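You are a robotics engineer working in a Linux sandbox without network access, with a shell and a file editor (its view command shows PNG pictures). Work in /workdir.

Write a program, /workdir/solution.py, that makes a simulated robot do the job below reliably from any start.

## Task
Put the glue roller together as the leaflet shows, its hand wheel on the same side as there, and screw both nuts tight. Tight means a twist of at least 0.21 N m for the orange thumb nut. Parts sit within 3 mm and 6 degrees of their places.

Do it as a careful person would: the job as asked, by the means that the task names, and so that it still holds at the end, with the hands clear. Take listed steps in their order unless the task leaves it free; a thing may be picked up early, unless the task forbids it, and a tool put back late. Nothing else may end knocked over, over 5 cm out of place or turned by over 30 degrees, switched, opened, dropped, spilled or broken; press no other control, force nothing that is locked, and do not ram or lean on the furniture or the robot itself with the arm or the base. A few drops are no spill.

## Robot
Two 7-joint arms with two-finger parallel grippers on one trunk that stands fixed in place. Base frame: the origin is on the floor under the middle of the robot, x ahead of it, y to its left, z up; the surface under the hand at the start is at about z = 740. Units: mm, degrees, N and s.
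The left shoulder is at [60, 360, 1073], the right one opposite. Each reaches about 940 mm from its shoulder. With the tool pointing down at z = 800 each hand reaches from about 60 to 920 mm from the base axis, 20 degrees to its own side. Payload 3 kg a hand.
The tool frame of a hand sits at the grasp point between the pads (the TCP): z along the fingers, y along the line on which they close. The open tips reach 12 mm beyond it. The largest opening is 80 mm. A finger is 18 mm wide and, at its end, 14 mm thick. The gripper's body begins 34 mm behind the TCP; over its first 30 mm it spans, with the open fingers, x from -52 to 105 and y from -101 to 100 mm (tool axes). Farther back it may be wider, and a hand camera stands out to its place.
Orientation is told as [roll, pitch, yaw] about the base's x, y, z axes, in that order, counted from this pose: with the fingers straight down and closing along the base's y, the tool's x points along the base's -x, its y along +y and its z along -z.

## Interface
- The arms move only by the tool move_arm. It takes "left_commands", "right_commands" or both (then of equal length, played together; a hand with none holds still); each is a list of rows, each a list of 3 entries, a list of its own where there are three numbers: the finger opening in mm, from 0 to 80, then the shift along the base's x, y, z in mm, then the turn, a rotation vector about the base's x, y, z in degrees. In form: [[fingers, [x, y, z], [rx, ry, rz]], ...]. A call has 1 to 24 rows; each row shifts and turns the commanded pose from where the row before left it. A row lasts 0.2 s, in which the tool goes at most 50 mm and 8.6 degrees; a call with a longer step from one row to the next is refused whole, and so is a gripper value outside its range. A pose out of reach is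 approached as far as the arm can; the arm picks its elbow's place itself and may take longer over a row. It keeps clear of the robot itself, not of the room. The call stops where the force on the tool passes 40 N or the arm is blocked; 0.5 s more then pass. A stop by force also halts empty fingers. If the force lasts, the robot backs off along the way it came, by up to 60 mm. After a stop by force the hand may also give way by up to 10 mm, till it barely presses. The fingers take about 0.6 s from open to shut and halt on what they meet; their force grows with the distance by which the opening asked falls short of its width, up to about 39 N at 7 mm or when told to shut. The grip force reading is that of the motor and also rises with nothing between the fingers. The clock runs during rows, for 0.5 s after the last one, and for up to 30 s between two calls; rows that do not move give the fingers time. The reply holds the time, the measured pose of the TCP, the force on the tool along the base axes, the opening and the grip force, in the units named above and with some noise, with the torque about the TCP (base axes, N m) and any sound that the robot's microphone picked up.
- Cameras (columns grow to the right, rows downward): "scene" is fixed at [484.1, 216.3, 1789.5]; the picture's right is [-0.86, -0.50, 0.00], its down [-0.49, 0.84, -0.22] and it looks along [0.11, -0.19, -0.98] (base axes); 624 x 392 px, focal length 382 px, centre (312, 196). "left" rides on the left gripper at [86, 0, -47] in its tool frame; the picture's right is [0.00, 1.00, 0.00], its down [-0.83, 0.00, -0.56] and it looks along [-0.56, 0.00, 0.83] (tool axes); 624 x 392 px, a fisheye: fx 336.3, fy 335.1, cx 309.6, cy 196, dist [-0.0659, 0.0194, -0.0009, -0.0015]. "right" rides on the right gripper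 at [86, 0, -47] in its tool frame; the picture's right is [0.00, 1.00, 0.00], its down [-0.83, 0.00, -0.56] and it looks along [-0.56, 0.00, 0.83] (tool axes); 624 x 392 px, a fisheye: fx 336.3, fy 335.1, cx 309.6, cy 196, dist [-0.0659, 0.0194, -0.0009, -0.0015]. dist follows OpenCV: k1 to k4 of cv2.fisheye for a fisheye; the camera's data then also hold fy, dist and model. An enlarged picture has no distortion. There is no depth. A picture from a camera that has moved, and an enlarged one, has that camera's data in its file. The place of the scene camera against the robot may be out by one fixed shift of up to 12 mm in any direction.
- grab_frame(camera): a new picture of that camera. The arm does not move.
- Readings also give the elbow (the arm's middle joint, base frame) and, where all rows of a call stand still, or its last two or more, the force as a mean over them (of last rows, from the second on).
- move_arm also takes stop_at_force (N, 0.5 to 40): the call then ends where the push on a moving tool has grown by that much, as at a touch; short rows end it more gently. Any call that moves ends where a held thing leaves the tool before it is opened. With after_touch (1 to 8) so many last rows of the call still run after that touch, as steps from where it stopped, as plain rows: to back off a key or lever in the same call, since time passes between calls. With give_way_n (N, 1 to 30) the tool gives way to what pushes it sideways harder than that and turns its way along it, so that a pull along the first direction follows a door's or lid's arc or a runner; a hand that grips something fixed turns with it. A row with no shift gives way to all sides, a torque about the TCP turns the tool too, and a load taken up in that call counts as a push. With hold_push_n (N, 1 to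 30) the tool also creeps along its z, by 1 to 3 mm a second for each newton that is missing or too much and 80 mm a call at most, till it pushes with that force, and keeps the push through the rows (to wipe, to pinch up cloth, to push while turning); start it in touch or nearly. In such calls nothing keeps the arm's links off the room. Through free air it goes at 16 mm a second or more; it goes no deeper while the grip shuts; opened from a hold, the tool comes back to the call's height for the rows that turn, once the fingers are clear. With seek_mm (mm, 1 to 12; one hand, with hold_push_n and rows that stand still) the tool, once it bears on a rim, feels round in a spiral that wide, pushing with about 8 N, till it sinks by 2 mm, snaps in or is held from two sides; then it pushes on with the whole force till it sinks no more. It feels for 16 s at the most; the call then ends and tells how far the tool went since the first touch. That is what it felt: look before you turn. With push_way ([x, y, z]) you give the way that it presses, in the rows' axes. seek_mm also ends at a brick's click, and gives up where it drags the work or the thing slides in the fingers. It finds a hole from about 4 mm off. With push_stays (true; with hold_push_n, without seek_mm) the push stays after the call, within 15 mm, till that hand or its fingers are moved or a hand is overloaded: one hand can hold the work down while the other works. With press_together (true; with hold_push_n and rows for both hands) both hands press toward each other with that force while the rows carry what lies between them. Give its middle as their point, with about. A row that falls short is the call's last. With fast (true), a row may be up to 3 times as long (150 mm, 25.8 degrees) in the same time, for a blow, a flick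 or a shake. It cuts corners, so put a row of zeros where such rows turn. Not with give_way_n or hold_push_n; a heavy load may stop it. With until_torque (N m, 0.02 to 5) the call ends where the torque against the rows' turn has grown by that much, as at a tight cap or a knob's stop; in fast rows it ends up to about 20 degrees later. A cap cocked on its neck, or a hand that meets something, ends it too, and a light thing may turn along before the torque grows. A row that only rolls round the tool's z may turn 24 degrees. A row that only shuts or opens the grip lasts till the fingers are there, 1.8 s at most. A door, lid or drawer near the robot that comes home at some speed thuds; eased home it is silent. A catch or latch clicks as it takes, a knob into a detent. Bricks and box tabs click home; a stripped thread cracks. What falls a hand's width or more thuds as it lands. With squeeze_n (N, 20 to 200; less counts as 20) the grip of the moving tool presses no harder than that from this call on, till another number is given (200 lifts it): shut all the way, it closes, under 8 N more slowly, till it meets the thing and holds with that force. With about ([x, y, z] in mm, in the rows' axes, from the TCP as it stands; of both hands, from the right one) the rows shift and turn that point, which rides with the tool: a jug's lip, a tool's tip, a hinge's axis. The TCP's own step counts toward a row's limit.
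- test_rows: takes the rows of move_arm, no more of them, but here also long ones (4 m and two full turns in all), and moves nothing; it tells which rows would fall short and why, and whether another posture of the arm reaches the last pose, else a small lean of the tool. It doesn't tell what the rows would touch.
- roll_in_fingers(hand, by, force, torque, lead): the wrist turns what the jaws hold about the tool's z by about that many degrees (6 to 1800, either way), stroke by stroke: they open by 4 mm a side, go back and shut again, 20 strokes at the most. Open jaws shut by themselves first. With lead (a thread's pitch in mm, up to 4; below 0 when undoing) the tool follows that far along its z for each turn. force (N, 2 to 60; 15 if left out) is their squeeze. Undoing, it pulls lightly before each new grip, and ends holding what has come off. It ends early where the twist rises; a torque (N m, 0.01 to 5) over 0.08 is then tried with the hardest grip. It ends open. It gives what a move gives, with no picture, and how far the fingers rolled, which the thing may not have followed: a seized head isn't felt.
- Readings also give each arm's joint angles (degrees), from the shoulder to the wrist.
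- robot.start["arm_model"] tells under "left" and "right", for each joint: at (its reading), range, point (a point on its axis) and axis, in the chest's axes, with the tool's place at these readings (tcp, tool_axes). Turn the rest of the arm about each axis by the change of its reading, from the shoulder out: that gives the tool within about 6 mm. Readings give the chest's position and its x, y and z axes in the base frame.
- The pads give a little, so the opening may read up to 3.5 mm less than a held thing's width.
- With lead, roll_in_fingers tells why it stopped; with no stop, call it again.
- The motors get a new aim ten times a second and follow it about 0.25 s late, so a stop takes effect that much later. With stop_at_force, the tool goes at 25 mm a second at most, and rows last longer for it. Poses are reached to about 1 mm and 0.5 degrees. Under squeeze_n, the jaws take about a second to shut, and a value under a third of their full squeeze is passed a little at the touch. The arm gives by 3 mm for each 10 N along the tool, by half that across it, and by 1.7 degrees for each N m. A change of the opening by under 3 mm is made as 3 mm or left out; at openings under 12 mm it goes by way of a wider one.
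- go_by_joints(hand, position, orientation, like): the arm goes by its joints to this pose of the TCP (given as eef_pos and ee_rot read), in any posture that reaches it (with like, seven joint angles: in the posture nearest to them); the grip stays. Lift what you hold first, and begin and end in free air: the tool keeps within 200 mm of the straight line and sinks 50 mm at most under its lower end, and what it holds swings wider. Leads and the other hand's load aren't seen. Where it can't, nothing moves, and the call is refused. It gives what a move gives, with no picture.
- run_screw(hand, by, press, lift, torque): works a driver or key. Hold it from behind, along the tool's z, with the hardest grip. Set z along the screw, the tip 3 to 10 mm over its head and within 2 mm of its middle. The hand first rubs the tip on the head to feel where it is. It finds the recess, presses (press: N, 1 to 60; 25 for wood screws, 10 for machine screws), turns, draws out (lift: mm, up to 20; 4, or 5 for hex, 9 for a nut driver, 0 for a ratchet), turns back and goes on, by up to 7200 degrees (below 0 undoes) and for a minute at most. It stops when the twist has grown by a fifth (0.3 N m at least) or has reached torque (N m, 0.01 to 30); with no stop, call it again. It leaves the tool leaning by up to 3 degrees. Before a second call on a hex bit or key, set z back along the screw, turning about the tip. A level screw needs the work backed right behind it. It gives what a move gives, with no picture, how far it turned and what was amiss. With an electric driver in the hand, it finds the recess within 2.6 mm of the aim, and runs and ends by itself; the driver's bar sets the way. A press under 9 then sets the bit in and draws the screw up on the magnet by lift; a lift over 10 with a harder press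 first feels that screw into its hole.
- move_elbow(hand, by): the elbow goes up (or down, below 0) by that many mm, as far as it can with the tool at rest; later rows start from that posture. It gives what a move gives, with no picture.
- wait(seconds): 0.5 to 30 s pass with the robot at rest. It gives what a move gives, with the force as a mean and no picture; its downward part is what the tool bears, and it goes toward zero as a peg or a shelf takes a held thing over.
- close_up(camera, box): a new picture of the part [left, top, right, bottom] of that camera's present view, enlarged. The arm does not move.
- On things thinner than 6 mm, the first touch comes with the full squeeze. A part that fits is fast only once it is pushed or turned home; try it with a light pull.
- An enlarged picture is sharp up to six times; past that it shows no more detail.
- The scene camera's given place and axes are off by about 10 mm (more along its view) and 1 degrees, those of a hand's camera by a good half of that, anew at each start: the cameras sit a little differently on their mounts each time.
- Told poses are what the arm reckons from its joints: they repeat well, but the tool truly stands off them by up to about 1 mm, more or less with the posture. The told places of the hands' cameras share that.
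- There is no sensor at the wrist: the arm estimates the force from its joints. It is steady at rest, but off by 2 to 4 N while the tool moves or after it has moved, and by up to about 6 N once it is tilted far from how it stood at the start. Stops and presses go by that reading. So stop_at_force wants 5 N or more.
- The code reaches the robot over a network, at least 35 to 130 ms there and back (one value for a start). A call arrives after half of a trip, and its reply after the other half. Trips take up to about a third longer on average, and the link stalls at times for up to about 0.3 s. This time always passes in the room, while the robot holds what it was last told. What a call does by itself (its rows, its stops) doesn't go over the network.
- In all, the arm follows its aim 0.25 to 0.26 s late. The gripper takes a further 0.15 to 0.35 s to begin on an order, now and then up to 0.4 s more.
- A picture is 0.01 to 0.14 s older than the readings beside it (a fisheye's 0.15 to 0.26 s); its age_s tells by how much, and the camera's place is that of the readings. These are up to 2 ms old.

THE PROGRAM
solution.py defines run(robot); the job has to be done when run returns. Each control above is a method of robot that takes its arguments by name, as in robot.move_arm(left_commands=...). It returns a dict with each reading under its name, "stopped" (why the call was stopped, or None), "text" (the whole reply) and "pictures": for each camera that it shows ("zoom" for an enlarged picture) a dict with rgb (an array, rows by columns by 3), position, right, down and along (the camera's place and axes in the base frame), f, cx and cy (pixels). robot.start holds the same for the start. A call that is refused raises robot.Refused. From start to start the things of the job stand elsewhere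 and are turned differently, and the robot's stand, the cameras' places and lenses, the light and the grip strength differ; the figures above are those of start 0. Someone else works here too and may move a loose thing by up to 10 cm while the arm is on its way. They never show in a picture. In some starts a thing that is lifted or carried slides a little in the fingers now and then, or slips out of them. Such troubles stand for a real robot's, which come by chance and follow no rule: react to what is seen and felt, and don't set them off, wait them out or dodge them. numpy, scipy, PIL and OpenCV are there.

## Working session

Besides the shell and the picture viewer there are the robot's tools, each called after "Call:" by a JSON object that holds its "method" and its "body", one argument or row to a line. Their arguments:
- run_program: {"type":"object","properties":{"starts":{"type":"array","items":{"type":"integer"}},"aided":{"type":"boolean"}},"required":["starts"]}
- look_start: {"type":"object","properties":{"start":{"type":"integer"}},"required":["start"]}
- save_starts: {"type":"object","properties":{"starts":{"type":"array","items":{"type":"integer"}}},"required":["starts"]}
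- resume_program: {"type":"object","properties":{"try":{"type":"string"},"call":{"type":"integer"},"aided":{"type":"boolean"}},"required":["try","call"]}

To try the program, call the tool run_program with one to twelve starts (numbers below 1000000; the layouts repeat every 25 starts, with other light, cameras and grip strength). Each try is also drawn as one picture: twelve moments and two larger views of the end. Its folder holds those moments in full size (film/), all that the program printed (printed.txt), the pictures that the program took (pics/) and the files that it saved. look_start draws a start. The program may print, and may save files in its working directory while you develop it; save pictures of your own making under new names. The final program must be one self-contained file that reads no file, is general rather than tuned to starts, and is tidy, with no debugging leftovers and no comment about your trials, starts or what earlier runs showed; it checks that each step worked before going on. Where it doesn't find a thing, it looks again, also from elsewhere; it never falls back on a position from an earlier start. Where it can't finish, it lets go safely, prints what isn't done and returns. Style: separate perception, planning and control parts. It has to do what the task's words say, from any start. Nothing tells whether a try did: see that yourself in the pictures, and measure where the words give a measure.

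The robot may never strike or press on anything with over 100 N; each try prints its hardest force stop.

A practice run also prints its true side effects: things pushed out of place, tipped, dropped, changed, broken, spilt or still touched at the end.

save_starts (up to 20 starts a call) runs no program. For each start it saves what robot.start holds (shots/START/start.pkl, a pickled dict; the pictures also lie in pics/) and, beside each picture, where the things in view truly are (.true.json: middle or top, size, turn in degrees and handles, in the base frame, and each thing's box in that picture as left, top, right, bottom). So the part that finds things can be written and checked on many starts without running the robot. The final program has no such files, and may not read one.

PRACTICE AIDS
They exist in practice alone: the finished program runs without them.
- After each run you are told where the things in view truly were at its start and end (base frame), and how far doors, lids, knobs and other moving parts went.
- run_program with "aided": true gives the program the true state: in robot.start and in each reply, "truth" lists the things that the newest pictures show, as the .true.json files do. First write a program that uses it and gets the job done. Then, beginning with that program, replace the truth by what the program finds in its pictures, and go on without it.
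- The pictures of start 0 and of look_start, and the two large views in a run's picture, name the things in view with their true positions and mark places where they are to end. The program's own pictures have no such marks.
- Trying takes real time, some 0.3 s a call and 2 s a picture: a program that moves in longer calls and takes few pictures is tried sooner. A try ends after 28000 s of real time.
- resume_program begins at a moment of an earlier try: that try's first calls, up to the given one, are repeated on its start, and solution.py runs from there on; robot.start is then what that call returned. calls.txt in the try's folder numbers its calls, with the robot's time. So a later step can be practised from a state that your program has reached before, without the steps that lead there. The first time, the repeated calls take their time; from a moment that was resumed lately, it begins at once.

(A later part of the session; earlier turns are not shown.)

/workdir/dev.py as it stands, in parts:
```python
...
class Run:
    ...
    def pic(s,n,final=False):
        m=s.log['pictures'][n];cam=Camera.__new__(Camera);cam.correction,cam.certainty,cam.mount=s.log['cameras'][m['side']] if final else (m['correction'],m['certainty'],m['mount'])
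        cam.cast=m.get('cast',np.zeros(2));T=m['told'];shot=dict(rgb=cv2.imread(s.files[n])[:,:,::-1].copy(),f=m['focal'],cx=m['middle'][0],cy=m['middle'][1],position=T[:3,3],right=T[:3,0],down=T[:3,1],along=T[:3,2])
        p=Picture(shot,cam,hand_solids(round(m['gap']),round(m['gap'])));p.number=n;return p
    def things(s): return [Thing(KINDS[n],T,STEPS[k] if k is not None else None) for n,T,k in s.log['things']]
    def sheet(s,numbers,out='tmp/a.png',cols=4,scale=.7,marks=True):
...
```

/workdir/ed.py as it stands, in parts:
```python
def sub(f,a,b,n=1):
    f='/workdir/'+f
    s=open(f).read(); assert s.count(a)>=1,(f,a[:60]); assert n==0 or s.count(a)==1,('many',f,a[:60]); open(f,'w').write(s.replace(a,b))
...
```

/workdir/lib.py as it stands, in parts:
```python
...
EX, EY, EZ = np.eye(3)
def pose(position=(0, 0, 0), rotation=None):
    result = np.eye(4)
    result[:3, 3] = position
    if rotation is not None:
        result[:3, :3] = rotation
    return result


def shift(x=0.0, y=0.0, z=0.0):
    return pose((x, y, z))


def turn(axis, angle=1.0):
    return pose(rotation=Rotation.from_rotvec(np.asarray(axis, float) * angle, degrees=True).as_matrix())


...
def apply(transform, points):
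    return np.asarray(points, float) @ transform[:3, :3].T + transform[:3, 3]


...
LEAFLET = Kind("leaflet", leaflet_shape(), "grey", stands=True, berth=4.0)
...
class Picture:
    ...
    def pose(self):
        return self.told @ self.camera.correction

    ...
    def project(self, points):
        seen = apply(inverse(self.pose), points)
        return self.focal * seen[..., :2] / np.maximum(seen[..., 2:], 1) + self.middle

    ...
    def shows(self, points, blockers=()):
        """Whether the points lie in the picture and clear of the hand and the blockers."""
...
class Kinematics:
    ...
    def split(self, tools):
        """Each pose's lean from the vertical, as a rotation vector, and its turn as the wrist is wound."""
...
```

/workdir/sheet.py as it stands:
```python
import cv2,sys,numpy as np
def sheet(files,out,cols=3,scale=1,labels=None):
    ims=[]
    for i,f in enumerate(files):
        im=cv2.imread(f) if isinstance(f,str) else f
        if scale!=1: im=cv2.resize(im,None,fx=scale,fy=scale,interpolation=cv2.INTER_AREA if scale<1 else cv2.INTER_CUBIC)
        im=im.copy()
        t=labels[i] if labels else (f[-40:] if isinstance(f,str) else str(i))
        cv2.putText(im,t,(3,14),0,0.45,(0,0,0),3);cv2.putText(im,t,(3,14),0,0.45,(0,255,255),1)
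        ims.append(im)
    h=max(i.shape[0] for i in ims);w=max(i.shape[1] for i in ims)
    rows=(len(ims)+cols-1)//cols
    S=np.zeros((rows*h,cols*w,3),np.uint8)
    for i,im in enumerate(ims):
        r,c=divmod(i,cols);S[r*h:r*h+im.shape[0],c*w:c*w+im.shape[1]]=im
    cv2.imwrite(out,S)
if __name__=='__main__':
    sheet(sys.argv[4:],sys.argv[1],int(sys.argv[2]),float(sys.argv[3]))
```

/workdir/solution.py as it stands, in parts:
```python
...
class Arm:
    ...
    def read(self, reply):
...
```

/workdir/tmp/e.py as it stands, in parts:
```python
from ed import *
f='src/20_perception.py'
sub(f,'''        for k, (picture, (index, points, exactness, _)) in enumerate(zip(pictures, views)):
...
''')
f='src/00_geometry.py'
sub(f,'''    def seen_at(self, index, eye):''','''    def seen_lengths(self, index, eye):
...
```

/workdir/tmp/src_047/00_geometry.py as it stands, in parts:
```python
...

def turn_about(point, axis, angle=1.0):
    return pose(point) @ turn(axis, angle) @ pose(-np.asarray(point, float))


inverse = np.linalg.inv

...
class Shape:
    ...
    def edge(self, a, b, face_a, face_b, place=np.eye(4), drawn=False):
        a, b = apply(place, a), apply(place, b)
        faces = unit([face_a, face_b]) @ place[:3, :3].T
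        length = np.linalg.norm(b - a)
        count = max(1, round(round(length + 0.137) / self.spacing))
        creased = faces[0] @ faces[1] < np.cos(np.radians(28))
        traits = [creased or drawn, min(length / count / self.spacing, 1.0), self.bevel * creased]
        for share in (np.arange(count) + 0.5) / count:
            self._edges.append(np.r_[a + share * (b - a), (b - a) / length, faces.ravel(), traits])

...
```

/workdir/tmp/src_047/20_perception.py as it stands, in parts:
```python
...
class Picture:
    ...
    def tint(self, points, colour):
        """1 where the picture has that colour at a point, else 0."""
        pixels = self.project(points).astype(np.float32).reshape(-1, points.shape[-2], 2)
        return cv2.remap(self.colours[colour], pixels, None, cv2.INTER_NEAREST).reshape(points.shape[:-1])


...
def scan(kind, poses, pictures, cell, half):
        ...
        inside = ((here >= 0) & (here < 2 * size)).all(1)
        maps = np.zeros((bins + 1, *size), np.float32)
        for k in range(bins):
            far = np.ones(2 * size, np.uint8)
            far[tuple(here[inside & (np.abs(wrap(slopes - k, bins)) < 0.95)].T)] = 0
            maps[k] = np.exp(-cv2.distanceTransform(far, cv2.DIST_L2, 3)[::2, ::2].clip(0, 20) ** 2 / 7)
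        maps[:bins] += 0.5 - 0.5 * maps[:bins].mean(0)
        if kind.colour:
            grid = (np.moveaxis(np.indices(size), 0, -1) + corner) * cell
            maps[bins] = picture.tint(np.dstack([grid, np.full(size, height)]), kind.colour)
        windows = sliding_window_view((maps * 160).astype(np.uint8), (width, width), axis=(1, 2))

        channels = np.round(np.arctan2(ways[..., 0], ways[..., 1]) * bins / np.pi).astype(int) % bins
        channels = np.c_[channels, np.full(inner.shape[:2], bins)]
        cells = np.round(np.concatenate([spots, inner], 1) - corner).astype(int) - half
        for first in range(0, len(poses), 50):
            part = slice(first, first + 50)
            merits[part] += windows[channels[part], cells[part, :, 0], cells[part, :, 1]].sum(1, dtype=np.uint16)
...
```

```bash
cd /workdir && cat src/50_survey.py
```

```text
# ======================================================================================
# The bench: what is known to be where, and the looks that keep that true
# ======================================================================================
WORK_AREA = np.array([(490.0, -570.0), (990.0, 570.0)])
PARTS = [step.kind for step in STEPS]
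BOARDS = (ROLLER_BOARD, BEARING_BOARD)
MOST_ODDNESS = 2.0


def oddness(patch, kind):
    """How unlike that kind of part a patch is: 0 at best, inf for the wrong colour. Glare may leave
    only a sliver of orange, so its size tells less."""
    sides = np.sort(kind.shape.solids.high - kind.shape.solids.low)
    usual = sides[1] * sides[2] * (0.6 if kind.rolls else 0.9)
    if patch.colour == kind.colour or {patch.colour, kind.colour} == {"gold", "orange"}:
        weight = 0.55 if patch.colour == "orange" else 1.0
        return weight * abs(np.log(patch.area / usual)) + (patch.colour != kind.colour)
    return np.inf


class Bench:
    def __init__(self, robot):
        self.arms = [Arm(robot, "left"), Arm(robot, "right")]
        self.things = []
        self.overviews = []
        self.survey_eyes = {}
        self.last_seen = {}

    def all_of(self, *kinds):
        return [thing for thing in self.things if thing.kind in kinds]

    @property
    def frame(self):
        return self.all_of(FRAME)[0]

    def others(self, *left_out):
        held = [arm.load for arm in self.arms]
        return [thing for thing in self.things if thing not in left_out and thing not in held]

    def nearest_arm(self, point):
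        return nearest(self.arms, point)

    def missing(self):
        return [kind for kind in dict.fromkeys(PARTS) if len(self.all_of(kind)) < PARTS.count(kind)]

    def forget(self, thing):
        """Take a part's place as unknown, so that it will be looked for."""
        if thing in self.things and not thing.step:
            self.things.remove(thing)
            self.last_seen[thing.kind] = thing.centre

    def parts_for(self, step):
        """The part that is at a step's seat, or else the loose ones of its kind."""
        if step.kind in self.missing():
            self.seek(step)
        things = self.all_of(step.kind)
        things = [thing for thing in things if thing.step is step] or [thing for thing in things if not thing.step]
        if not things:
            raise Hopeless(f"the {step.kind.name} is nowhere to be seen")
        return things

    def seek(self, step):
        """Look for a missing part: at its seat if it got that far, round its last place, then all over."""
        kind, seat, areas = step.kind, self.frame.pose @ step.seat, [WORK_AREA] * 4
        if kind in self.last_seen:
            spot = np.clip(self.last_seen[kind][:2], WORK_AREA[0] + 80, WORK_AREA[1] - 80)
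            areas = [(spot - 135, spot + 135)] * 2 + areas
            if np.linalg.norm(spot - apply(seat, kind.shape.centre)[:2]) < 25:
                thing = Thing(kind, seat)
                if self.inspect(self.nearest_arm(spot), thing, step) > FAIR_SCORE:
                    self.things.append(thing)
        for area in areas:
            if kind in self.missing():
                self.identify([patch for arm in sorted(self.arms, key=self.is_parked)
                               for patch in self.patches_in(self.look_over(arm, *area))])

    def set_frame(self, place):
        move = on_table(place) @ inverse(self.frame.pose)
        for thing in self.things:
            if thing.step or thing.kind is FRAME:
                thing.pose = move @ thing.pose

    @staticmethod
    def rest_pose(arm):
        x, y, _ = arm.kinematics.shoulder
        return shift(x + 390, y + 160 * np.sign(y), TABLE_TOP + 310) @ DOWN

    def is_parked(self, arm):
        return difference(arm.aim, self.rest_pose(arm))[0] < 20

    def park(self, arm):
        """Take a hand out of the way; if no route is found, straight up and from there by the joints."""
        rest = self.rest_pose(arm)
        if self.is_parked(arm):
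            return
        if plan_route(arm, Obstacles(self.others()), rest):
            self._travel(arm, rest)
        elif not arm.follow([shift(z=max(rest[2, 3] - arm.aim[2, 3], 0)) @ arm.aim], 25):
            raise Setback(f"the {arm.side} hand could not rise")
        if arm.wound_up or not self.is_parked(arm):
            arm.unwind_to(rest)

    def travel(self, arm, goal):
        """Bring the tool to the goal, with the other arm out of the way."""
        for other in self.arms:
            if other is not arm:
                self.park(other)
        self._travel(arm, goal)

    def _travel(self, arm, goal):
        arm.aim = arm.tool
        way = plan_route(arm, Obstacles(self.others()), goal)
        if way is None:
            raise Setback("no free way leads there")
        arrived = arm.follow(way, 35.0)
        failure = arm.stopped or "out of reach"
        arm.raise_elbow()
        if not arrived:
            raise Setback(f"the {arm.side} arm was stopped on its way: {failure}")
        if difference(arm.aim, goal)[0] > 0.5 and not arm.feel_to(goal):
            raise Setback(f"the {arm.side} hand met something on its way down")

    def go_and_see(self, arm, point, radius, distance, drawback, blockers=()):
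        """Go where the camera sees round the point; False if there is no such place."""
        obstacles = Obstacles(self.others())
        tool = plan_view(arm, obstacles, Obstacles(blockers), point, 0.5 * radius, distance, drawback)
        if tool is None:
            tool = plan_view(arm, obstacles, Obstacles([]), point, 0.2 * radius, distance, drawback)
        if tool is not None:
            self.travel(arm, tool)
        return tool is not None

    def first_look(self, *kinds):
        """Find the leaflet or the frame, with the hand higher than anything on the table."""
        found = {}
        for (ahead, aside), arm in itertools.product(((560, 70), (500, 200), (620, 0)), self.arms):
            side = np.sign(arm.kinematics.shoulder[1])
            self.travel(arm, shift(ahead, side * aside, TABLE_TOP + 320) @ turn(EZ, -side * aside / 8)
                        @ turn(EY, -20) @ DOWN)
            picture = arm.photograph(np.array([830, 0, TABLE_TOP + 20]), 290)
            reds = sorted(colour_patches(picture, ["red"], height=TABLE_TOP + 30), key=lambda patch: -patch.area)
            places = {FRAME: [seed for red in reds[:2] for seed in grid(red.centre[:2] - 72, red.centre[:2] + 72, 48)],
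                      LEAFLET: grid((800, -300), (1150, 300), 36)}
            for kind in kinds:
                if places[kind] and kind not in found:
                    match = search(kind, places[kind], [picture], 24, blockers=[Thing(*item) for item in found.items()])
                    if match.score > GOOD_SCORE and match.seen > 0.3:
                        found[kind] = on_table(match.pose)
                        self.overviews = [picture] if kind is LEAFLET else self.overviews
            if len(found) == len(kinds):
                return found
        raise Setback(f"the {' or the '.join(kind.name for kind in kinds)} is not to be seen")

    def measure_frame(self, arm, count):
        """Look at the frame from several sides, which also tells how the camera sits on the hand."""
        pictures, sightings, blockers = [], [], self.others(self.frame)
        views = itertools.cycle([((0, -18, 50), 135, 320), ((-45, 0, 85), 90, 175), ((45, 0, 85), 90, 175)])
        for spot, radius, distance in itertools.islice(views, count):
            point = apply(self.frame.pose, spot)
            eyes = [picture.eye for picture in pictures]
            if self.go_and_see(arm, point, 0.7 * radius, distance, partial(sameness, point, eyes)):
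                picture = arm.photograph(point, radius)
                match = search(FRAME, [self.frame.centre], [picture], 18, blockers=blockers)
                if match.score > GOOD_SCORE and same_pose(FRAME, match.pose, self.frame.pose, 45, 15):
                    pictures.append(picture)
                    sightings.append(match.pose)
        match = calibrate(pictures, sightings, blockers) if len(pictures) > 1 else None
        if match is None or match.score <= GOOD_SCORE:
            raise Setback("the frame is not where it was")
        self.set_frame(match.pose)
        if not arm.camera.cast.any():
            arm.camera.cast = colour_cast(pictures, self.frame, blockers)

    def check_frame(self):
        """Make sure of the frame's place, and find it anew if it has been moved."""
        try:
            self.measure_frame(self.nearest_arm(self.frame.centre), 3)
        except Setback:
            self.set_frame(self.first_look(FRAME)[FRAME])
            self.measure_frame(self.nearest_arm(self.frame.centre), 3)

    def see_frame(self, picture, blockers=()):
        """The frame's pose as this picture shows it or, if too little of it shows, as last seen."""
        frame = self.frame
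        match = best_fit(FRAME, [frame.pose], [picture], ON_TABLE, self.others(frame) + list(blockers), (1, 4))
        unmoved = same_pose(FRAME, match.pose, frame.pose, 2, 1)
        if match.seen > 0.1 and match.score > (POOR_SCORE if unmoved else GOOD_SCORE):
            self.set_frame(match.pose)
            return match.pose
        if match.seen > 0.3:
            raise Setback("the frame is not where it was")
        return frame.pose

    def inspect(self, arm, thing, step):
        """Look for a part at its seat or on the way in, from a second side unless it plainly sits there.
        Note where it is, and give the score of the fit."""
        kind, others, pictures = thing.kind, self.others(thing), []

        def drawback(eye):
            eyes = [picture.eye for picture in pictures]
            return hidden_share(thing, Obstacles(others), eye) + sameness(thing.centre, eyes, eye)

        while not thing.step and len(pictures) < 2:
            if not self.go_and_see(arm, thing.centre, 0, 230, drawback):
                raise Setback(f"the {kind.name} can't be looked at")
            pictures.append(arm.photograph(thing.centre, kind.shape.radius + 45))
            seat = self.see_frame(pictures[-1]) @ step.seat
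            match = fit_at_seat(step, seat, pictures, others)
            if match.score > GOOD_SCORE:
                thing.pose = slid_over(kind, match.pose, seat, pictures[0].eye) if len(pictures) == 1 else match.pose
                if sits_at(kind, thing.pose, seat):
                    thing.step, thing.pose = step, thing.pose if kind is NUT else self.frame.pose @ step.seat
        return match.score

    def photograph_patch(self, arm, patch, waiting, count, distance, earlier=()):
        """Get that many pictures of a patch, and on the way of the waiting ones that show well."""
        tall = self.all_of(FRAME, LEAFLET) if patch.colour else []
        while len(patch.pictures) < count:
            eyes = list(earlier) + [picture.eye for picture in patch.pictures]
            drawback = partial(sameness, patch.centre, eyes)
            if not self.go_and_see(arm, patch.centre, patch.radius, distance, drawback, tall):
                return
            eye = (arm.tool @ arm.camera.mount)[:3, 3]
            for other in [patch] + waiting:
                sight = eye - other.centre
                if other is patch or (
                        len(other.pictures) < count and np.linalg.norm(sight) < 1.35 * distance
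                        and angle_between(sight, EZ) < 52
                        and all(angle_between(sight, picture.eye - other.centre) > 28 for picture in other.pictures)
                        and in_sight(arm, arm.tool, other.centre, 0.7 * other.radius, Obstacles(tall))):
                    other.pictures.append(arm.photograph(other.centre, other.radius))

    def look_over(self, arm, low, high):
        """Photograph this arm's share of a rectangle of the table, tile by tile, from a new side each time."""
        tiles = [Patch(None, np.r_[middle, TABLE_TOP + 10], 0, 165) for middle in grid(low, high, 270)
                 if self.nearest_arm(middle) is arm]
        for k, tile in enumerate(tiles):
            eyes = self.survey_eyes.setdefault(tuple(np.round(tile.centre / 100)), [])
            self.photograph_patch(arm, tile, [] if eyes else tiles[k + 1:], 1, 320, eyes)
            eyes += [picture.eye for picture in tile.pictures]
        return [tile for tile in tiles if tile.pictures]

    def find_furniture(self, arm, pictures):
        leaflet = self.all_of(LEAFLET)[0]
        self.overviews += pictures
        match = search(LEAFLET, [leaflet.centre], self.overviews, 24, blockers=self.others(leaflet))
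        if match.score > GOOD_SCORE:
            leaflet.pose = on_table(match.pose)
        if all(self.nearest_arm(board.centre) is not arm for board in self.all_of(*BOARDS)):
            seeds = [seed for seed in grid(WORK_AREA[0] + 90, WORK_AREA[1] - 90, 60) if self.nearest_arm(seed) is arm]
            matches = {kind: search(kind, seeds, pictures, 30) for kind in BOARDS if not self.all_of(kind)}
            kind = max(matches, key=lambda kind: matches[kind].evidence, default=None)
            if kind and matches[kind].score > 0.35:
                self.things.append(Thing(kind, on_table(matches[kind].pose)))

    def patches_in(self, tiles):
        colours = sorted({kind.colour for kind in PARTS})
        return [patch for tile in tiles for patch in colour_patches(tile.pictures[0], colours, self.others())
                if np.abs(patch.centre - tile.centre).max() < tile.radius
                and (patch.centre[:2] > WORK_AREA[0]).all() and (patch.centre[:2] < WORK_AREA[1]).all()]

    def explained(self, patch):
        return any(thing.solids.distance(apply(inverse(thing.pose), patch.centre[None]))[0] < 10
                   or np.linalg.norm(thing.centre - patch.centre) < 18
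                   for thing in self.all_of(*PARTS) if thing in self.others())

    def survey(self):
        self.things = [Thing(*item) for item in self.first_look(FRAME, LEAFLET).items()]
        for again in (False, True):
            patches = []
            for arm in self.arms if self.missing() else ():
                if not again:
                    self.measure_frame(arm, 6)
                if tiles := self.look_over(arm, *WORK_AREA):
                    self.find_furniture(arm, [tile.pictures[0] for tile in tiles])
                    patches += self.patches_in(tiles)
            self.identify(patches)
        return True

    def identify(self, found):
        """Find out which missing parts the patches are, the likeliest ones first."""
        patches = []
        for patch in sorted(found, key=lambda patch: -patch.area):
            if not any(other.colour == patch.colour and np.linalg.norm(other.centre - patch.centre) < 20
                       for other in patches):
                patch.radius = 1.15 * patch.radius + 30
                patches.append(patch)

        def least_oddness(patch):
            return min([oddness(patch, kind) for kind in self.missing()], default=np.inf)

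        doubtful = []
        for limit, arm in itertools.product((0.7, MOST_ODDNESS), sorted(self.arms, key=self.is_parked)):
            while mine := sorted([patch for patch in patches if least_oddness(patch) < limit
                                  and self.nearest_arm(patch.centre) is arm and not self.explained(patch)],
                                 key=lambda patch: (-len(patch.pictures), least_oddness(patch))):
                patches.remove(mine[0])
                self.photograph_patch(arm, mine[0], mine[1:], 2, 290)
                doubtful += self.recognise(arm, mine[0])
                mine[0].pictures.clear()
        for _, thing in sorted(doubtful, key=lambda guess: -guess[0]):
            if thing.kind in self.missing() and Obstacles(self.others()).admit(thing.kind, thing.pose):
                self.things.append(thing)

    def recognise(self, arm, patch):
        """Note the missing part that a patch turns out to be. If that is in doubt even after a second look,
        give the guesses with their merits instead."""
        kinds = [kind for kind in self.missing() if oddness(patch, kind) < MOST_ODDNESS]
        obstacles, guesses = Obstacles(self.others()), []
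        for second_look in (False, True):
            if len(patch.pictures) < 2:
                break
            matches = {kind: search(kind, [patch.centre], patch.pictures, 56 if kind.rolls else 24,
                                    (0, 7, 14) if kind.rolls else (0, BOARD_THICKNESS), self.others(),
                                    partial(obstacles.bear, kind))
                       for kind in kinds}
            kinds = sorted((kind for kind in kinds if matches[kind].score > 0.35 and matches[kind].tint > 0.15),
                           key=lambda kind: -matches[kind].score)
            for kind in kinds:
                match = matches[kind]
                merit = match.score - 0.16 * (not obstacles.bear(kind, match.pose))
                thing = Thing(kind, obstacles.rested(kind, match.pose))
                if match.seen > 0.6 and merit > SURE_SCORE:
                    self.things.append(thing)
                    return []
                if match.seen > 0.3 and merit > FAIR_SCORE:
                    guesses.append((merit, thing))
            if not kinds or second_look:
                break
            eyes = [picture.eye for picture in patch.pictures]
            centre = apply(matches[kinds[0]].pose, kinds[0].shape.centre)
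            patch = Patch(patch.colour, centre, patch.area, kinds[0].shape.radius + 25)
            self.photograph_patch(arm, patch, [], 2, 250, eyes)
        return guesses
```

```bash
cd /workdir && cat src/30_planning.py src/34_drag.py
```

```text
# ======================================================================================
# Planning: reach, free room, routes and viewpoints
# ======================================================================================
DOWN = turn(EY, 180)
CEILING = TABLE_TOP + 155
TRAVEL_ROOM = 12.0


@dataclass(eq=False)
class Postures:
    """For each tool pose: its cost (inf if out of reach), the wrist's turn, and balls round the forearm."""
    cost: np.ndarray
    twist: np.ndarray
    bearing: np.ndarray
    balls: np.ndarray


class Kinematics:
    """An arm with its elbow up, measured from the robot's model of it."""

    def __init__(self, model, chest):
        points, axes = apply(chest, model["point"]), np.array(model["axis"]) @ chest[:3, :3].T
        tool = chest @ pose(model["tcp"], np.array(model["tool_axes"]).T)
        self.shoulder, elbow, wrist = points[0], points[3], points[4]
        self.upper, self.fore = np.linalg.norm(elbow - self.shoulder), np.linalg.norm(wrist - elbow)
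        self.droop = np.arccos(abs(unit(wrist - elbow) @ axes[4]))
        x, y, z = -apply(inverse(tool), wrist)
        self.back, self.aside = z, np.hypot(x, y)
        turns = np.sign(axes[6] @ tool[:3, 2]) * (np.array(model["range"][6]) - model["at"][6])
        self.mid_twist, self.free_twist = turns.mean() - np.degrees(np.arctan2(y, x)), np.ptp(turns) / 2 - 14

    def postures(self, tools):
        tools = np.asarray(tools)
        along = tools[..., :3, 2]
        hub = tools[..., :3, 3] - self.back * along
        forearm = unit(unit(hub - self.shoulder) - 0.6 * EZ)
        for _ in range(6):
            outward = unit(forearm - (forearm * along).sum(-1, keepdims=True) * along)
            line = hub - self.aside * outward - self.shoulder
            length = np.linalg.norm(line, axis=-1, keepdims=True)
            inner = (self.fore ** 2 + length ** 2 - self.upper ** 2) / (2 * self.fore * length)
            slope = np.arcsin(line[..., 2:] / length) - np.arccos(np.clip(inner, -1, 1)) - self.droop
            forearm = unit(line * (1, 1, 0)) * np.cos(slope) + EZ * np.sin(slope)
        sideways = np.cross(along, outward)
        twist = np.degrees(np.arctan2((tools[..., :3, 0] * sideways).sum(-1), (tools[..., :3, 0] * outward).sum(-1)))
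        twist = wrap(twist - self.mid_twist)
        stretch = length[..., 0] / (self.upper + self.fore)
        bend = np.degrees(np.arccos(np.clip((forearm * along).sum(-1), -1, 1)))
        forward = (outward * line).sum(-1) > 0
        cost = (np.maximum(stretch - 0.94, 0) / 0.04) ** 2 + (np.maximum(35 - bend, 0) / 15) ** 2 + (
            np.maximum(np.abs(twist) - self.free_twist + 25, 0) / 25) ** 2
        able = (stretch < 0.99) & (stretch > 0.33) & (bend > 14) & forward & (np.abs(twist) < self.free_twist)
        wrist = self.shoulder + line
        balls = [wrist - back * forearm + side * sideways for back in (0, 90, 180) for side in (-75, 0, 75)]
        return Postures(np.where(able, cost, np.inf), twist + self.mid_twist,
                        np.degrees(np.arctan2(line[..., 1], line[..., 0])), np.stack(balls, -2))

    def split(self, tools):
        """Each pose's lean from the vertical, as a rotation vector, and its turn as the wrist is wound."""
        tools, postures = np.asarray(tools), self.postures(tools)
        axes = np.cross(-EZ, tools[:, :3, 2])
        leans = unit(axes) * np.arctan2(np.linalg.norm(axes, axis=1), -tools[:, 2, 2])[:, None]
        across = Rotation.from_rotvec(-leans).apply(tools[:, :3, 0])
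        wound = postures.bearing - postures.twist
        return np.degrees(leans), wound + wrap(np.degrees(np.arctan2(across[:, 1], across[:, 0])) - wound) - 180

    def sweep(self, start, goal):
        """Poses on the straight way, turning the way round that the wrist's range allows."""
        leans, spins = self.split([start, goal])
        count = int(max(np.linalg.norm(goal[:3, 3] - start[:3, 3]) / 25,
                        np.hypot(spins[1] - spins[0], np.linalg.norm(leans[1] - leans[0])) / 7.5)) + 1
        shares = np.arange(1, count + 1) / count
        return [pose(start[:3, 3] + share * (goal[:3, 3] - start[:3, 3]))
                @ turn(leans[0] + share * (leans[1] - leans[0]))
                @ turn(EZ, spins[0] + share * (spins[1] - spins[0])) @ DOWN for share in shares]


class Obstacles:
    """The table and some of the things on it."""
    BALL_RADIUS = 58.0

    def __init__(self, things):
        self.things = list(things)
        self.clouds = [apply(thing.pose, thing.solids.cloud) for thing in self.things]
        self.boxes = np.array([(cloud.min(0), cloud.max(0)) for cloud in self.clouds]).reshape(-1, 2, 3)

    def _near(self, points, enough):
        gaps = np.maximum(self.boxes[:, 0] - points.max(0), points.min(0) - self.boxes[:, 1]).max(1)
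        return [(self.things[k], self.clouds[k]) for k in np.flatnonzero(gaps < enough + 5)]

    def room(self, solids, place, enough):
        """Free distance round these solids, counted up to `enough`."""
        points, back = apply(place, solids.cloud), inverse(place)
        least = min(enough, points[:, 2].min() - TABLE_TOP)
        for thing, cloud in self._near(points, enough):
            reach = least + thing.kind.berth
            if least > -3:
                least = min(solids.clearance(apply(back, cloud), reach),
                            thing.solids.clearance(apply(inverse(thing.pose), points), reach)) - thing.kind.berth
        return least

    @cached_property
    def firm(self):
        """Only the things whose places are known exactly."""
        return Obstacles(thing for thing in self.things if not thing.kind.berth)

    def admit(self, kind, place):
        """Whether a thing could be at that pose without being sunk into something."""
        return self.firm.room(kind.shape.solids, place, 1) > -3 and self.room(kind.shape.solids, place, 1) > -7

    def bear(self, kind, place):
        """Whether a thing at that pose would rest on something."""
        return self.admit(kind, place) and self.firm.room(kind.shape.solids, place, 5) < 3

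    def rested(self, kind, place):
        """A fitted pose put right: level if it nearly is, and just touching what it lies on."""
        axis = np.abs(place[2, :3]).argmax()
        up = place[:3, axis] * np.sign(place[2, axis])
        if angle_between(up, EZ) < 2.5 and not kind.rolls:
            centre = apply(place, kind.shape.centre)
            place = pose(centre) @ align(up, EZ) @ pose(-centre) @ place
        gap = self.firm.room(kind.shape.solids, place, 5)
        return shift(z=-np.clip(gap, -2, 2) * (gap < 3)) @ place

    def way_room(self, kinematics, tools, bodies, enough):
        """Least room along these tool poses for the bodies (solids, pose in the tool); -inf if out of reach."""
        postures = kinematics.postures(tools)
        if not np.isfinite(postures.cost).all() or np.abs(np.diff(postures.twist)).max(initial=0) > 60:
            return -np.inf
        balls, reach = postures.balls.reshape(-1, 3), enough + self.BALL_RADIUS
        least = min([reach, balls[:, 2].min() - TABLE_TOP - BOARD_THICKNESS] + [
            thing.solids.clearance(apply(inverse(thing.pose), balls), reach)
            for thing, _ in self._near(balls, reach)]) - self.BALL_RADIUS
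        for tool, (solids, place) in itertools.product(tools, bodies):
            if least > 0:
                least = self.room(solids, tool @ place, least)
        return least

    def hide(self, points, eye):
        """Which of the points some thing hides from the eye."""
        hidden = np.zeros(len(points), bool)
        for thing, _ in self._near(np.vstack([points, eye]), 0):
            back = inverse(thing.pose)
            hidden |= thing.solids.hides(apply(back, points), apply(back, eye))
        return hidden


def nearest(arms, point):
    return min(arms, key=lambda arm: np.linalg.norm(point[:2] - arm.kinematics.shoulder[:2]))


def lowest(tool, bodies):
    return min(apply(tool @ place, solids.corners)[:, 2].min() for solids, place in bodies)


def raised(tool, bodies):
    """The pose straight above this one from which the bodies pass over everything but the leaflet."""
    return shift(z=max(0.0, CEILING - lowest(tool, bodies))) @ tool


def plan_route(arm, obstacles, goal):
    """Poses that lead up, across and to the place above the goal from which the tool sinks to it."""
    bodies, kinematics = arm.bodies(), arm.kinematics
    first, last = raised(arm.aim, bodies), raised(goal, bodies)
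    rooms = [obstacles.way_room(kinematics, [end], bodies, TRAVEL_ROOM) - 1 for end in (first, last)]
    wanted = max(2, min([TRAVEL_ROOM, *filter(np.isfinite, rooms)]))

    def drawn_back(tool, by, levelled):
        place = tool[:3, 3] + by * unit((kinematics.shoulder - tool[:3, 3]) * (1, 1, 0)) + by / 4 * EZ
        return pose(place, (align(tool[:3, 2], -EZ) @ tool if levelled else tool)[:3, :3])

    for detour in itertools.product((0, 40, 90, 160, 240), (False, True)):
        corners = [first, *(drawn_back(end, *detour) for end in (first, last) if any(detour)), last]
        way = [raised(tool, bodies) for a, b in zip(corners, corners[1:]) for tool in kinematics.sweep(a, b)]
        # The arm may start a little beyond the limits that plans keep to.
        within = np.isfinite(kinematics.postures(way[:5]).cost).argmax()
        if obstacles.way_room(kinematics, way[within:], bodies, TRAVEL_ROOM) >= wanted:
            return [first] + way
    return None


def in_sight(arm, tool, point, radius, obstacles):
    """Whether the hand's camera, with the tool at this pose, sees round the point."""
    view = tool @ arm.camera.mount @ arm.camera.correction
    points = point + radius * np.array([(0, 0, 0), EX, -EX, EY, -EY])
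    pixels = arm.camera.pixels(apply(inverse(view), points))
    back = inverse(tool)
    eye = apply(back, view[:3, 3])
    local = apply(back, points)
    return bool(((pixels > 8) & (pixels < PICTURE_SIZE - 8)).all()
                and not arm.hand.hides(local, eye + HOUSING * unit(local[0] - eye)).any()
                and not obstacles.hide(points, view[:3, 3]).any())


def hidden_share(thing, obstacles, eye):
    shape = thing.kind.shape
    index = shape.outline(apply(inverse(thing.pose), eye) - shape.centre)
    return obstacles.hide(apply(thing.pose, shape.points[index]), eye).mean()


def sameness(point, earlier, eye):
    """How much a look at the point from this eye would repeat the earlier ones."""
    return sum(np.exp(-(angle_between(point - eye, point - other) / 35) ** 2) for other in earlier)


def plan_view(arm, obstacles, blockers, point, radius, distance, drawback):
    """A pose from which the camera sees the point; drawback tells what speaks against a place of the eye."""
    mount = arm.camera.mount @ arm.camera.correction
    outward = unit((point - arm.kinematics.shoulder) * (1, 1, 0))
    tools, costs = [], []
    for lean, yaw, aim in itertools.product((0, 14, 28, -14), range(0, 360, 20), (4, 16)):
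        tool = turn(np.cross(outward, EZ), lean) @ turn(EZ, yaw) @ DOWN
        sight = (tool @ mount @ turn(EX, aim))[:3, 2]
        cost = 6 * drawback(point - distance * sight) + ((angle_between(sight, -EZ) - 30) / 16) ** 2 + abs(lean) / 40
        for stretch in (1.0, 1.25):
            tools.append(pose(point - stretch * distance * sight - (tool @ mount)[:3, 3]) @ tool)
            costs.append(cost + 3 * (stretch - 1))
    tools = np.array(tools)
    spins = arm.kinematics.split(np.concatenate([tools, arm.aim[None]]))[1]
    costs = (np.array(costs) + arm.kinematics.postures(tools).cost + np.abs(spins[:-1] - spins[-1]) / 250
             + np.linalg.norm(tools[:, :3, 3] - arm.aim[:3, 3], axis=1) / 500)
    for k in np.argsort(costs)[:np.isfinite(costs).sum()]:
        tool = tools[k]
        if (lowest(tool, arm.bodies()) > CEILING - 1 and in_sight(arm, tool, point, radius, blockers)
                and obstacles.way_room(arm.kinematics, [tool], arm.bodies(), 25) >= 20
                and plan_route(arm, obstacles, tool)):
            return tool
    return None


# ======================================================================================
# Planning: sliding the frame to where both hands can work on it from straight above
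# ======================================================================================
FRAME_PIVOT, FRAME_GYRATION = np.array([0.0, -15.0]), 100.0
FRAME_RIM = np.array([point for a, b in itertools.pairwise(2 * rectangle(-100, 100, -88, 52))
                      for point in np.linspace(a, b, 20, endpoint=False)][:80])
STUDS = np.array([(x, y) for x in SIDES for y in (-POST_Y, POST_Y)])
PULL_STEP, PULL_STEPS = 10.0, 20


def flat(place):
    return np.array([place[0, 3], place[1, 3], heading(place)])


def unflat(state):
    return shift(*state[:2], TABLE_TOP) @ turn(EZ, state[2])


def spots_of(states, points):
    """Where points of the frame lie for each of its states (x, y, heading)."""
    turned = np.exp(1j * np.radians(states[..., 2:])) * (points[:, 0] + 1j * points[:, 1])
    return states[..., None, :2] + np.stack([turned.real, turned.imag], -1)


def pulled(states, handle, moves):
    """The frame's states after a point of it has made short moves; it swings round that point as friction wants."""
    at, pivot = np.moveaxis(spots_of(states, np.array([handle, FRAME_PIVOT])), -2, 0)
    lever = at - pivot
    swing = (lever[..., 0] * moves[..., 1] - lever[..., 1] * moves[..., 0]) / (
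        FRAME_GYRATION ** 2 + (lever ** 2).sum(-1))
    after = states + np.degrees(swing)[..., None] * EZ
    after[..., :2] += at + moves - spots_of(after, handle[None])[..., 0, :]
    return after


class Dragging:
    """Looks for a few straight pulls that bring the frame within easy reach without touching anything."""

    def __init__(self, frame, others, fine_arm, heavy_arm):
        self.frame, self.arms = frame, (fine_arm, heavy_arm)
        self.others = [thing for thing in others if not thing.step]
        self.all_others = others
        self.relief = Relief(self.others)
        self.margins = self.relief.margins(self.relief.heights == 0)
        self.loose = np.array([thing.centre[:2] for thing in self.others if thing.kind.grips]).reshape(-1, 2)

    def shortfall(self, states):
        """By how much the studs or the middle lie beyond easy reach."""
        spans = [np.linalg.norm(spots_of(states, points) - arm.kinematics.shoulder[:2], axis=-1).max(-1)
                 for arm, points in zip(self.arms, (STUDS, np.zeros((1, 2))))]
        return np.maximum(np.array(spans) - EASY_REACH, 0).sum(0)

    def awkwardness(self, states):
        gaps = np.linalg.norm(spots_of(states, STUDS)[..., None, :] - self.loose, axis=-1).min(-2)
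        return self.shortfall(states) + (np.maximum(135 - gaps, 0) ** 2).sum(-1) / 150

    def margin(self, states):
        return self.margins[self.relief.cells(spots_of(states, FRAME_RIM))].min(-1)

    def pulls(self, states, handle):
        """The states along pulls in every direction from each state, and whether each can be reached."""
        moves = np.array(circle((0, 0), PULL_STEP, 24))
        now, wanted = np.repeat(states[:, None], len(moves), 1), np.minimum(self.margin(states), 10)[:, None]
        tracks, able = [now], [np.ones(now.shape[:2], bool)]
        for count in range(PULL_STEPS):
            now = pulled(now, handle, moves)
            tracks.append(now)
            able.append(able[-1] & (self.margin(now) >= np.minimum(wanted + 0.4 * count, 10 + 0.4 * count)))
        tracks = np.stack(tracks, 2)
        at = spots_of(tracks, handle[None])[..., 0, :]
        reached = [np.logical_and.accumulate(np.linalg.norm(at - arm.kinematics.shoulder[:2], axis=-1) < FULL_REACH, 2)
                   for arm in self.arms]
        return tracks, np.stack(able, 2) & np.any(reached, 0)

    def first_pulls(self):
        """Pulls (handle, states on the way) that begin the best series of pulls, best first."""
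        states, costs, firsts, results = flat(self.frame.pose)[None], np.zeros(1), [None], []
        present = self.awkwardness(states)[0]
        for _ in range(4):
            options = []
            for handle in np.array([(x, 0.0) for x in SIDES]):
                tracks, able = self.pulls(states, handle)
                spent = costs[:, None, None] + 4 + 0.15 * np.arange(PULL_STEPS + 1) + np.zeros(able.shape)
                totals = spent + [self.awkwardness(fan) for fan in tracks]
                options += [(totals[k], spent[k], tracks[k], firsts[k[0]] or (handle, tracks[k[:2]][:k[2] + 1]))
                            for k in map(tuple, np.argwhere(able)) if k[2] > 1 and k[2] % 2 == 0]
            kept = {}
            for option in sorted(options, key=lambda option: option[0]):
                if len(kept) < 150:
                    kept.setdefault(tuple(np.round(option[2] / (20, 20, 10))), option)
            if not kept:
                break
            totals, costs, states, firsts = zip(*kept.values())
            costs, states = np.array(costs), np.array(states)
            results += [(total, first) for total, first in zip(totals, firsts) if total < present - 6]
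        return list({id(first): first for _, first in sorted(results, key=lambda result: result[0])}.values())

    def plan(self):
        """The arm, its grasp and stance, and the frame's poses for the next pull; None if no pull helps."""
        site = lying_site(self.frame, self.all_others)
        for handle, states in self.first_pulls()[:40]:
            poses, options = [unflat(state) for state in states], []
            grasps = [grasp for grasp in grasps_of(FRAME, sliding=True) if grasp.tool[0, 3] * handle[0] > 0]
            for arm in self.arms:
                for grasp, rough in zip(grasps, rough_costs(arm, site, grasps)):
                    stance = best_stance(arm, site, grasp, rough)
                    way = [place @ grasp.tool for place in poses]
                    if stance and Obstacles(self.others).way_room(
                            arm.kinematics, way[::2], [(hand_solids(FULL_OPENING, FULL_OPENING), np.eye(4))], 9) > 8:
                        strain = arm.kinematics.postures(way).cost.max()
                        options.append((grasp.cost + stance.cost + strain, arm, grasp, stance))
            if options:
                return (*min(options, key=lambda option: option[0])[1:], poses)
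        return None
```

```bash
cd /workdir && cat dev.py | head -60; ls runs/047_start300/pics | head -6; cat NOTES* 2>/dev/null | head -40; ls
```

```text
import pickle,time,sys,glob,json
from lib import *
from sheet import sheet
np.set_printoptions(precision=2,suppress=True,linewidth=170)
def rpy(T): return Rotation.from_matrix(T[:3,:3]).as_euler('xyz',degrees=True)
def show(T): return f'{T[:3,3]} {rpy(T)}'
def draw(pic,items,z=1,flip=True):
    im=cv2.resize(pic.rgb[:,:,::-1],None,fx=z,fy=z,interpolation=cv2.INTER_CUBIC)
    cols=[(255,255,0),(255,0,255),(0,255,0),(0,0,255)]
    for j,(kind,T) in enumerate(items):
        s=kind.shape;idx=s.facing(apply(inverse(T),pic.eye));P=apply(T,s.points[idx])
        for u in pic.project(P[pic.shows(P)]):cv2.circle(im,tuple(int(a) for a in ((u+.5)*z-.5)*16),12,cols[j%4],-1,cv2.LINE_AA,4)
    return np.ascontiguousarray(im[::-1,::-1]) if flip else im
KINDS={k.name:k for k in (FRAME,LEAFLET,BEARING_BOARD,ROLLER_BOARD,*PARTS)}
class Run:
    def __init__(s,name):
        s.dir=(glob.glob(f'/workdir/runs/{name}') or sorted(glob.glob(f'/workdir/runs/{name}*')))[-1] if not str(name).startswith('/') else name
        s.log=pickle.load(open(s.dir+'/log.pkl','rb'));s.files=sorted(glob.glob(s.dir+'/pics/*_zoom.png'),key=lambda f:int(f.split('/')[-1].split('_')[0]))
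        s.files=s.files[len(s.files)-len(s.log['pictures']):];s.start=int(s.dir.split('start')[-1].split('_')[0]);s.events=s.log['events']
    def pic(s,n,final=False):
        m=s.log['pictures'][n];cam=Camera.__new__(Camera);cam.correction,cam.certainty,cam.mount=s.log['cameras'][m['side']] if final else (m['correction'],m['certainty'],m['mount'])
        cam.cast=m.get('cast',np.zeros(2));T=m['told'];shot=dict(rgb=cv2.imread(s.files[n])[:,:,::-1].copy(),f=m['focal'],cx=m['middle'][0],cy=m['middle'][1],position=T[:3,3],right=T[:3,0],down=T[:3,1],along=T[:3,2])
        p=Picture(shot,cam,hand_solids(round(m['gap']),round(m['gap'])));p.number=n;return p
    def things(s): return [Thing(KINDS[n],T,STEPS[k] if k is not None else None) for n,T,k in s.log['things']]
    def sheet(s,numbers,out='tmp/a.png',cols=4,scale=.7,marks=True):
        ims=[];labels=[]
        for n in numbers:
            ev=[e for e in s.events if n in e['pictures'] and 'kind' in e] if marks else []
            best={}
            for e in ev:
                if e['kind'] not in best or len(e['pictures'])<=2:best[e['kind']]=e
            ims.append(draw(s.pic(n),[(KINDS[e['kind']],e['pose']) for e in best.values()]));labels.append(f'{n} '+' '.join(f"{e['kind'][:6]} {e['score']:.2f}" for e in best.values()))
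        sheet(ims,out,cols,scale,labels)
000_left.json
000_left.png
000_right.json
000_right.png
000_scene.json
000_scene.png
base.py
build.py
cmp.py
dev.py
dims.py
drops.py
ed.py
ex1.py
ex2.py
ex3.py
ex4.py
ex5.py
ex_job.py
ex_nut.py
ex_survey.py
ex_t.py
hooks.py
lib.py
meas.py
mksab.py
offline.py
pics
pr.sh
py
quick.py
res.py
rolls.py
runs
sh.py
sheet.py
shots
solution.py
src
start0
summ.py
tab.py
tmp
top.py
why.py
```

```bash
cd /workdir && cat > leaf.py <<'E'
from dev import *
import os
seen={}
for d in sorted(glob.glob('runs/0[34]*_start*'),reverse=True):
    n=int(d.split('start')[-1])
    if n%25 in seen or not os.path.exists(d+'/log.pkl'): continue
    try:
        r=Run(d.split('/')[-1]); ev=[e for e in r.events if e.get('kind')=='leaflet']
        if not ev: continue
    except Exception as e: continue
    T=[t for t in r.things() if t.kind is LEAFLET][0].pose@shift(z=5)@turn(EX,60)
    X,Y=np.meshgrid(np.linspace(-205,205,615),np.linspace(275,0,412));P=apply(T,np.stack([X,Y,0*X],-1))
    best=None
    for k in sorted({p for e in ev for p in e['pictures']}):
        p=r.pic(k,final=True);px=p.project(P).astype(np.float32);cov=p.shows(P[::20,::20].reshape(-1,3)).mean()
        if best is None or cov>best[0]: best=cov,cv2.remap(p.rgb[:,:,::-1],px,None,cv2.INTER_CUBIC)
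    seen[n%25]=(n,best[1])
ks=sorted(seen);print(ks)
sheet([seen[k][1] for k in ks],'tmp/a.png',5,.62,[str(seen[k][0]) for k in ks])
E
./py leaf.py
```

```text
[0, 1, 2, 3, 4, 5, 6, 7, 8, 9, 10, 11, 12, 13, 14, 15, 16, 17, 18, 19, 20, 21, 22, 23, 24]
```

View /workdir/tmp/a.png

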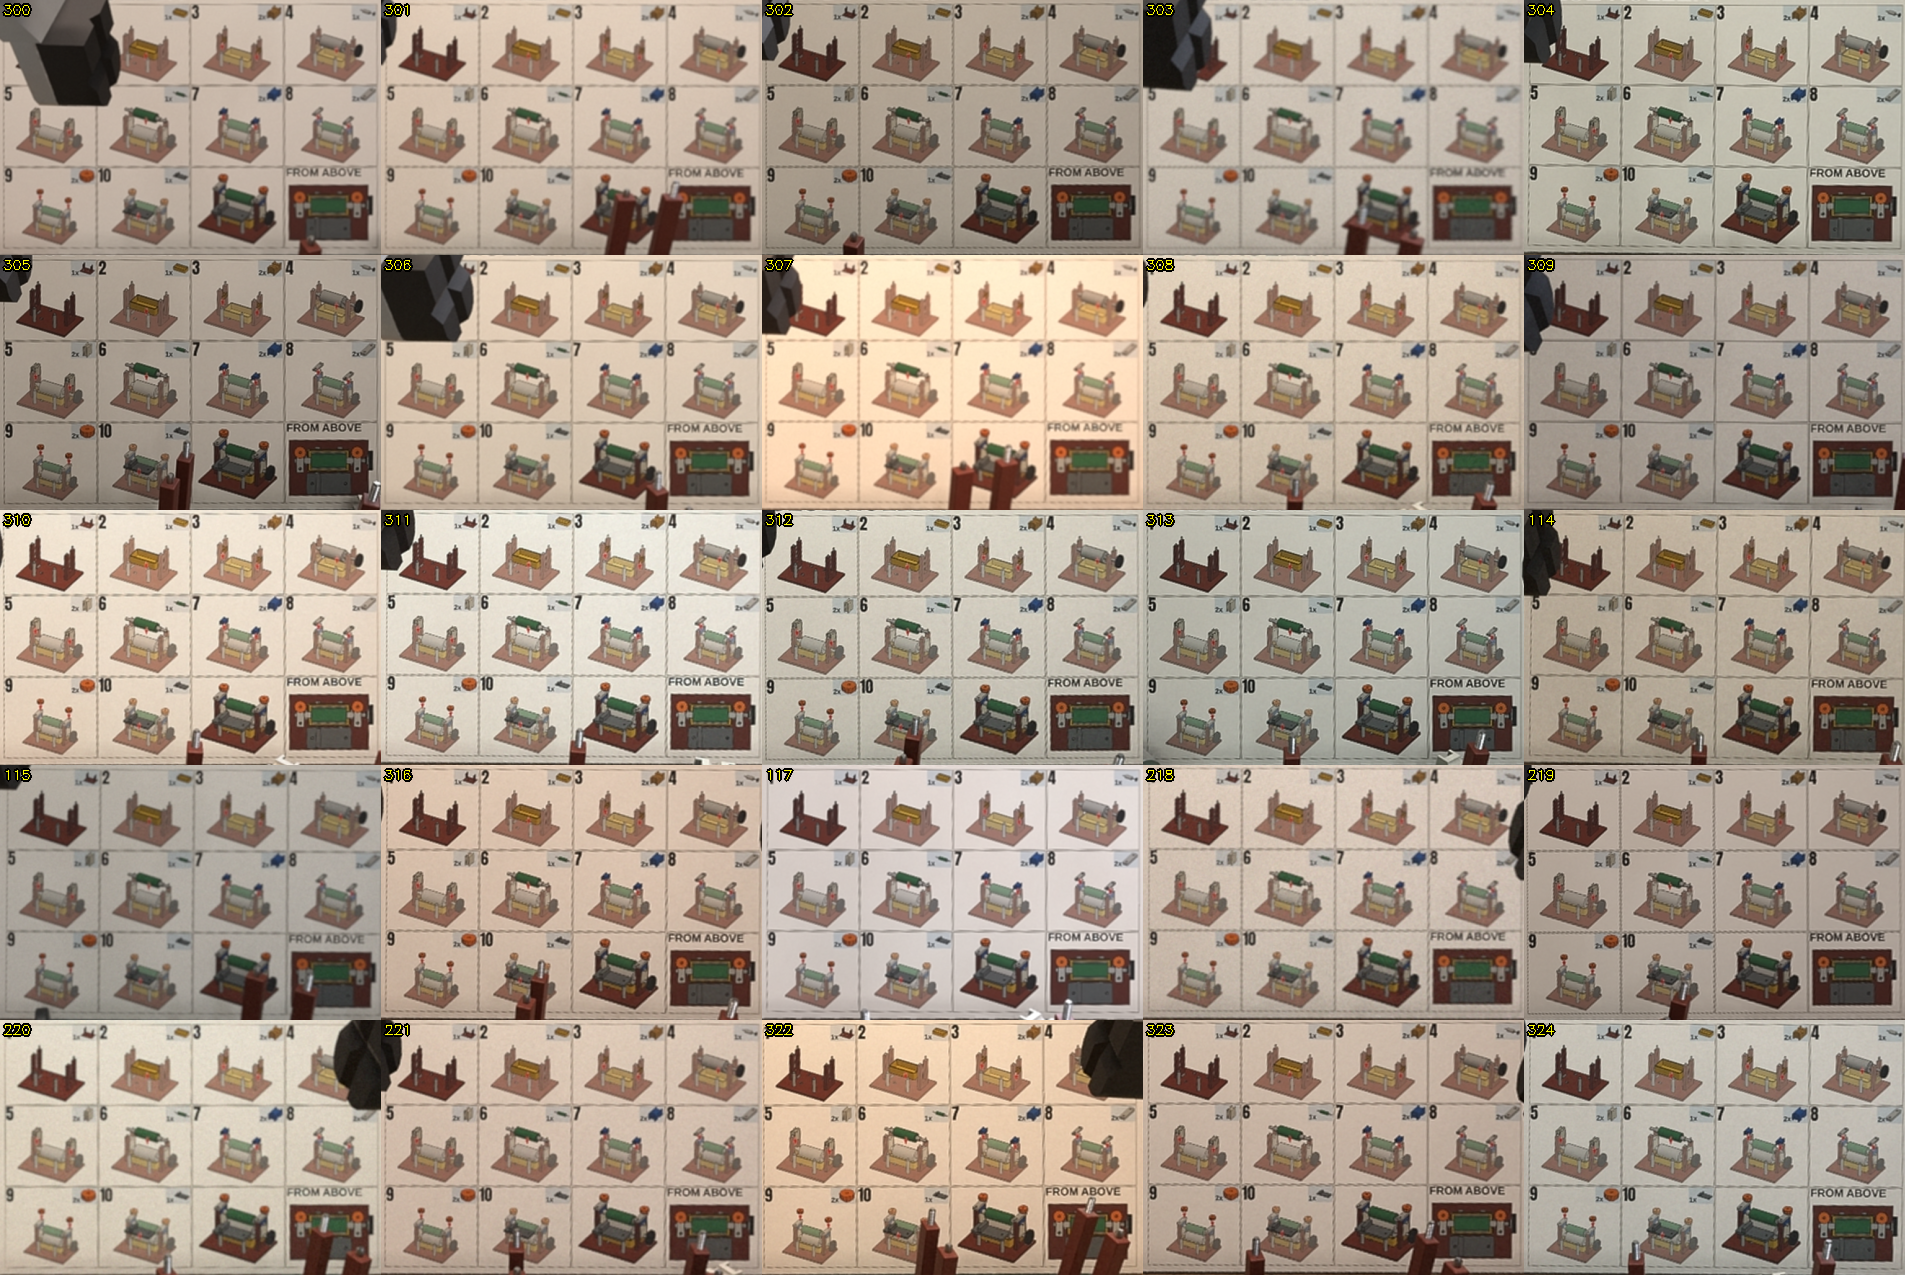

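```bash
cd /workdir && python3 - <<'E'
from ed import *
sub('src/00_geometry.py','''def turn_about(point, axis, angle=1.0):
    return pose(point) @ turn(axis, angle) @ pose(-np.asarray(point, float))


''','')
sub('src/20_perception.py','''            grid = (np.moveaxis(np.indices(size), 0, -1) + corner) * cell
            maps[bins] = picture.tint(np.dstack([grid, np.full(size, height)]), kind.colour)''','''            lattice = (np.moveaxis(np.indices(size), 0, -1) + corner) * cell
            maps[bins] = picture.tint(np.dstack([lattice, np.full(size, height)]), kind.colour)''')
sub('src/00_geometry.py','''        count = max(1, round(round(length + 0.137) / self.spacing))''','''        # The small offset keeps edges of equal length from being rounded in different ways.
        count = max(1, round(round(length + 0.137) / self.spacing))''')
E
grep -n turn_about *.py src/*.py | grep -v -E "^(lib|solution|base|ex[0-9]).py" | head; python3 build.py && cat > tmp/lint.py <<'E'
import ast,re,collections
src=open('/workdir/solution.py').read();tree=ast.parse(src)
uses=collections.Counter()
for n in ast.walk(tree):
    if isinstance(n,ast.Name) and isinstance(n.ctx,ast.Load): uses[n.id]+=1
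    if isinstance(n,ast.Attribute) and isinstance(n.ctx,ast.Load): uses[n.attr]+=1
for n in ast.walk(tree):
    if isinstance(n,(ast.FunctionDef,ast.ClassDef)) and not uses[n.name] and not n.name.startswith('__'): print('unused def',n.name)
    if isinstance(n,ast.Name) and isinstance(n.ctx,ast.Store) and not uses[n.id] and n.id!='_': print('unused name',n.id,n.lineno)
    if isinstance(n,ast.Attribute) and isinstance(n.ctx,ast.Store) and not uses[n.attr]: print('unused attr',n.attr,n.lineno)
    if isinstance(n,ast.alias) and not uses[n.asname or n.name]: print('unused import',n.name)
tops={n.name for n in tree.body if isinstance(n,(ast.FunctionDef,ast.ClassDef))}
for f in ast.walk(tree):
    if isinstance(f,ast.FunctionDef):
        loads={n.id for n in ast.walk(f) if isinstance(n,ast.Name) and isinstance(n.ctx,ast.Load)}
        stores={n.id for n in ast.walk(f) if isinstance(n,ast.Name) and isinstance(n.ctx,ast.Store)}|{a.arg for a in f.args.args}
        for s in stores-loads-{'_','self'}: print('unused local',f.name,s)
        for s in stores&tops: print('shadow',f.name,s)
for i,l in enumerate(src.split('\n'),1):
    if len(l)>120: print('long',i,len(l))
    if l!=l.rstrip(): print('trailing',i)
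print(len(src.split('\n')),'lines');print([l for l in src.split('\n') if 'print(' in l or 'open(' in l])
E
python3 tmp/lint.py
```

```text
unused def run
shadow edge_pulls flat
shadow fit calibrate
shadow rays flat
2616 lines
['def ways_into_the_open(arm, thing, site):', '    moves = ways_into_the_open(nearest(arms, thing.centre), thing, site)', '                    print(f"A thumb nut is tight: it bore {twist:.2f} N m.")', '                print(f"Setback: {setback}.")', '                print(f"Setback: {setback}.")', '        print(f"Giving up: {reason}.")', '        print("Not done: " + ", ".join(step.kind.name for step in job.steps_left) + ".")', '        print("The glue roller is put together and both nuts are tight.")']
```

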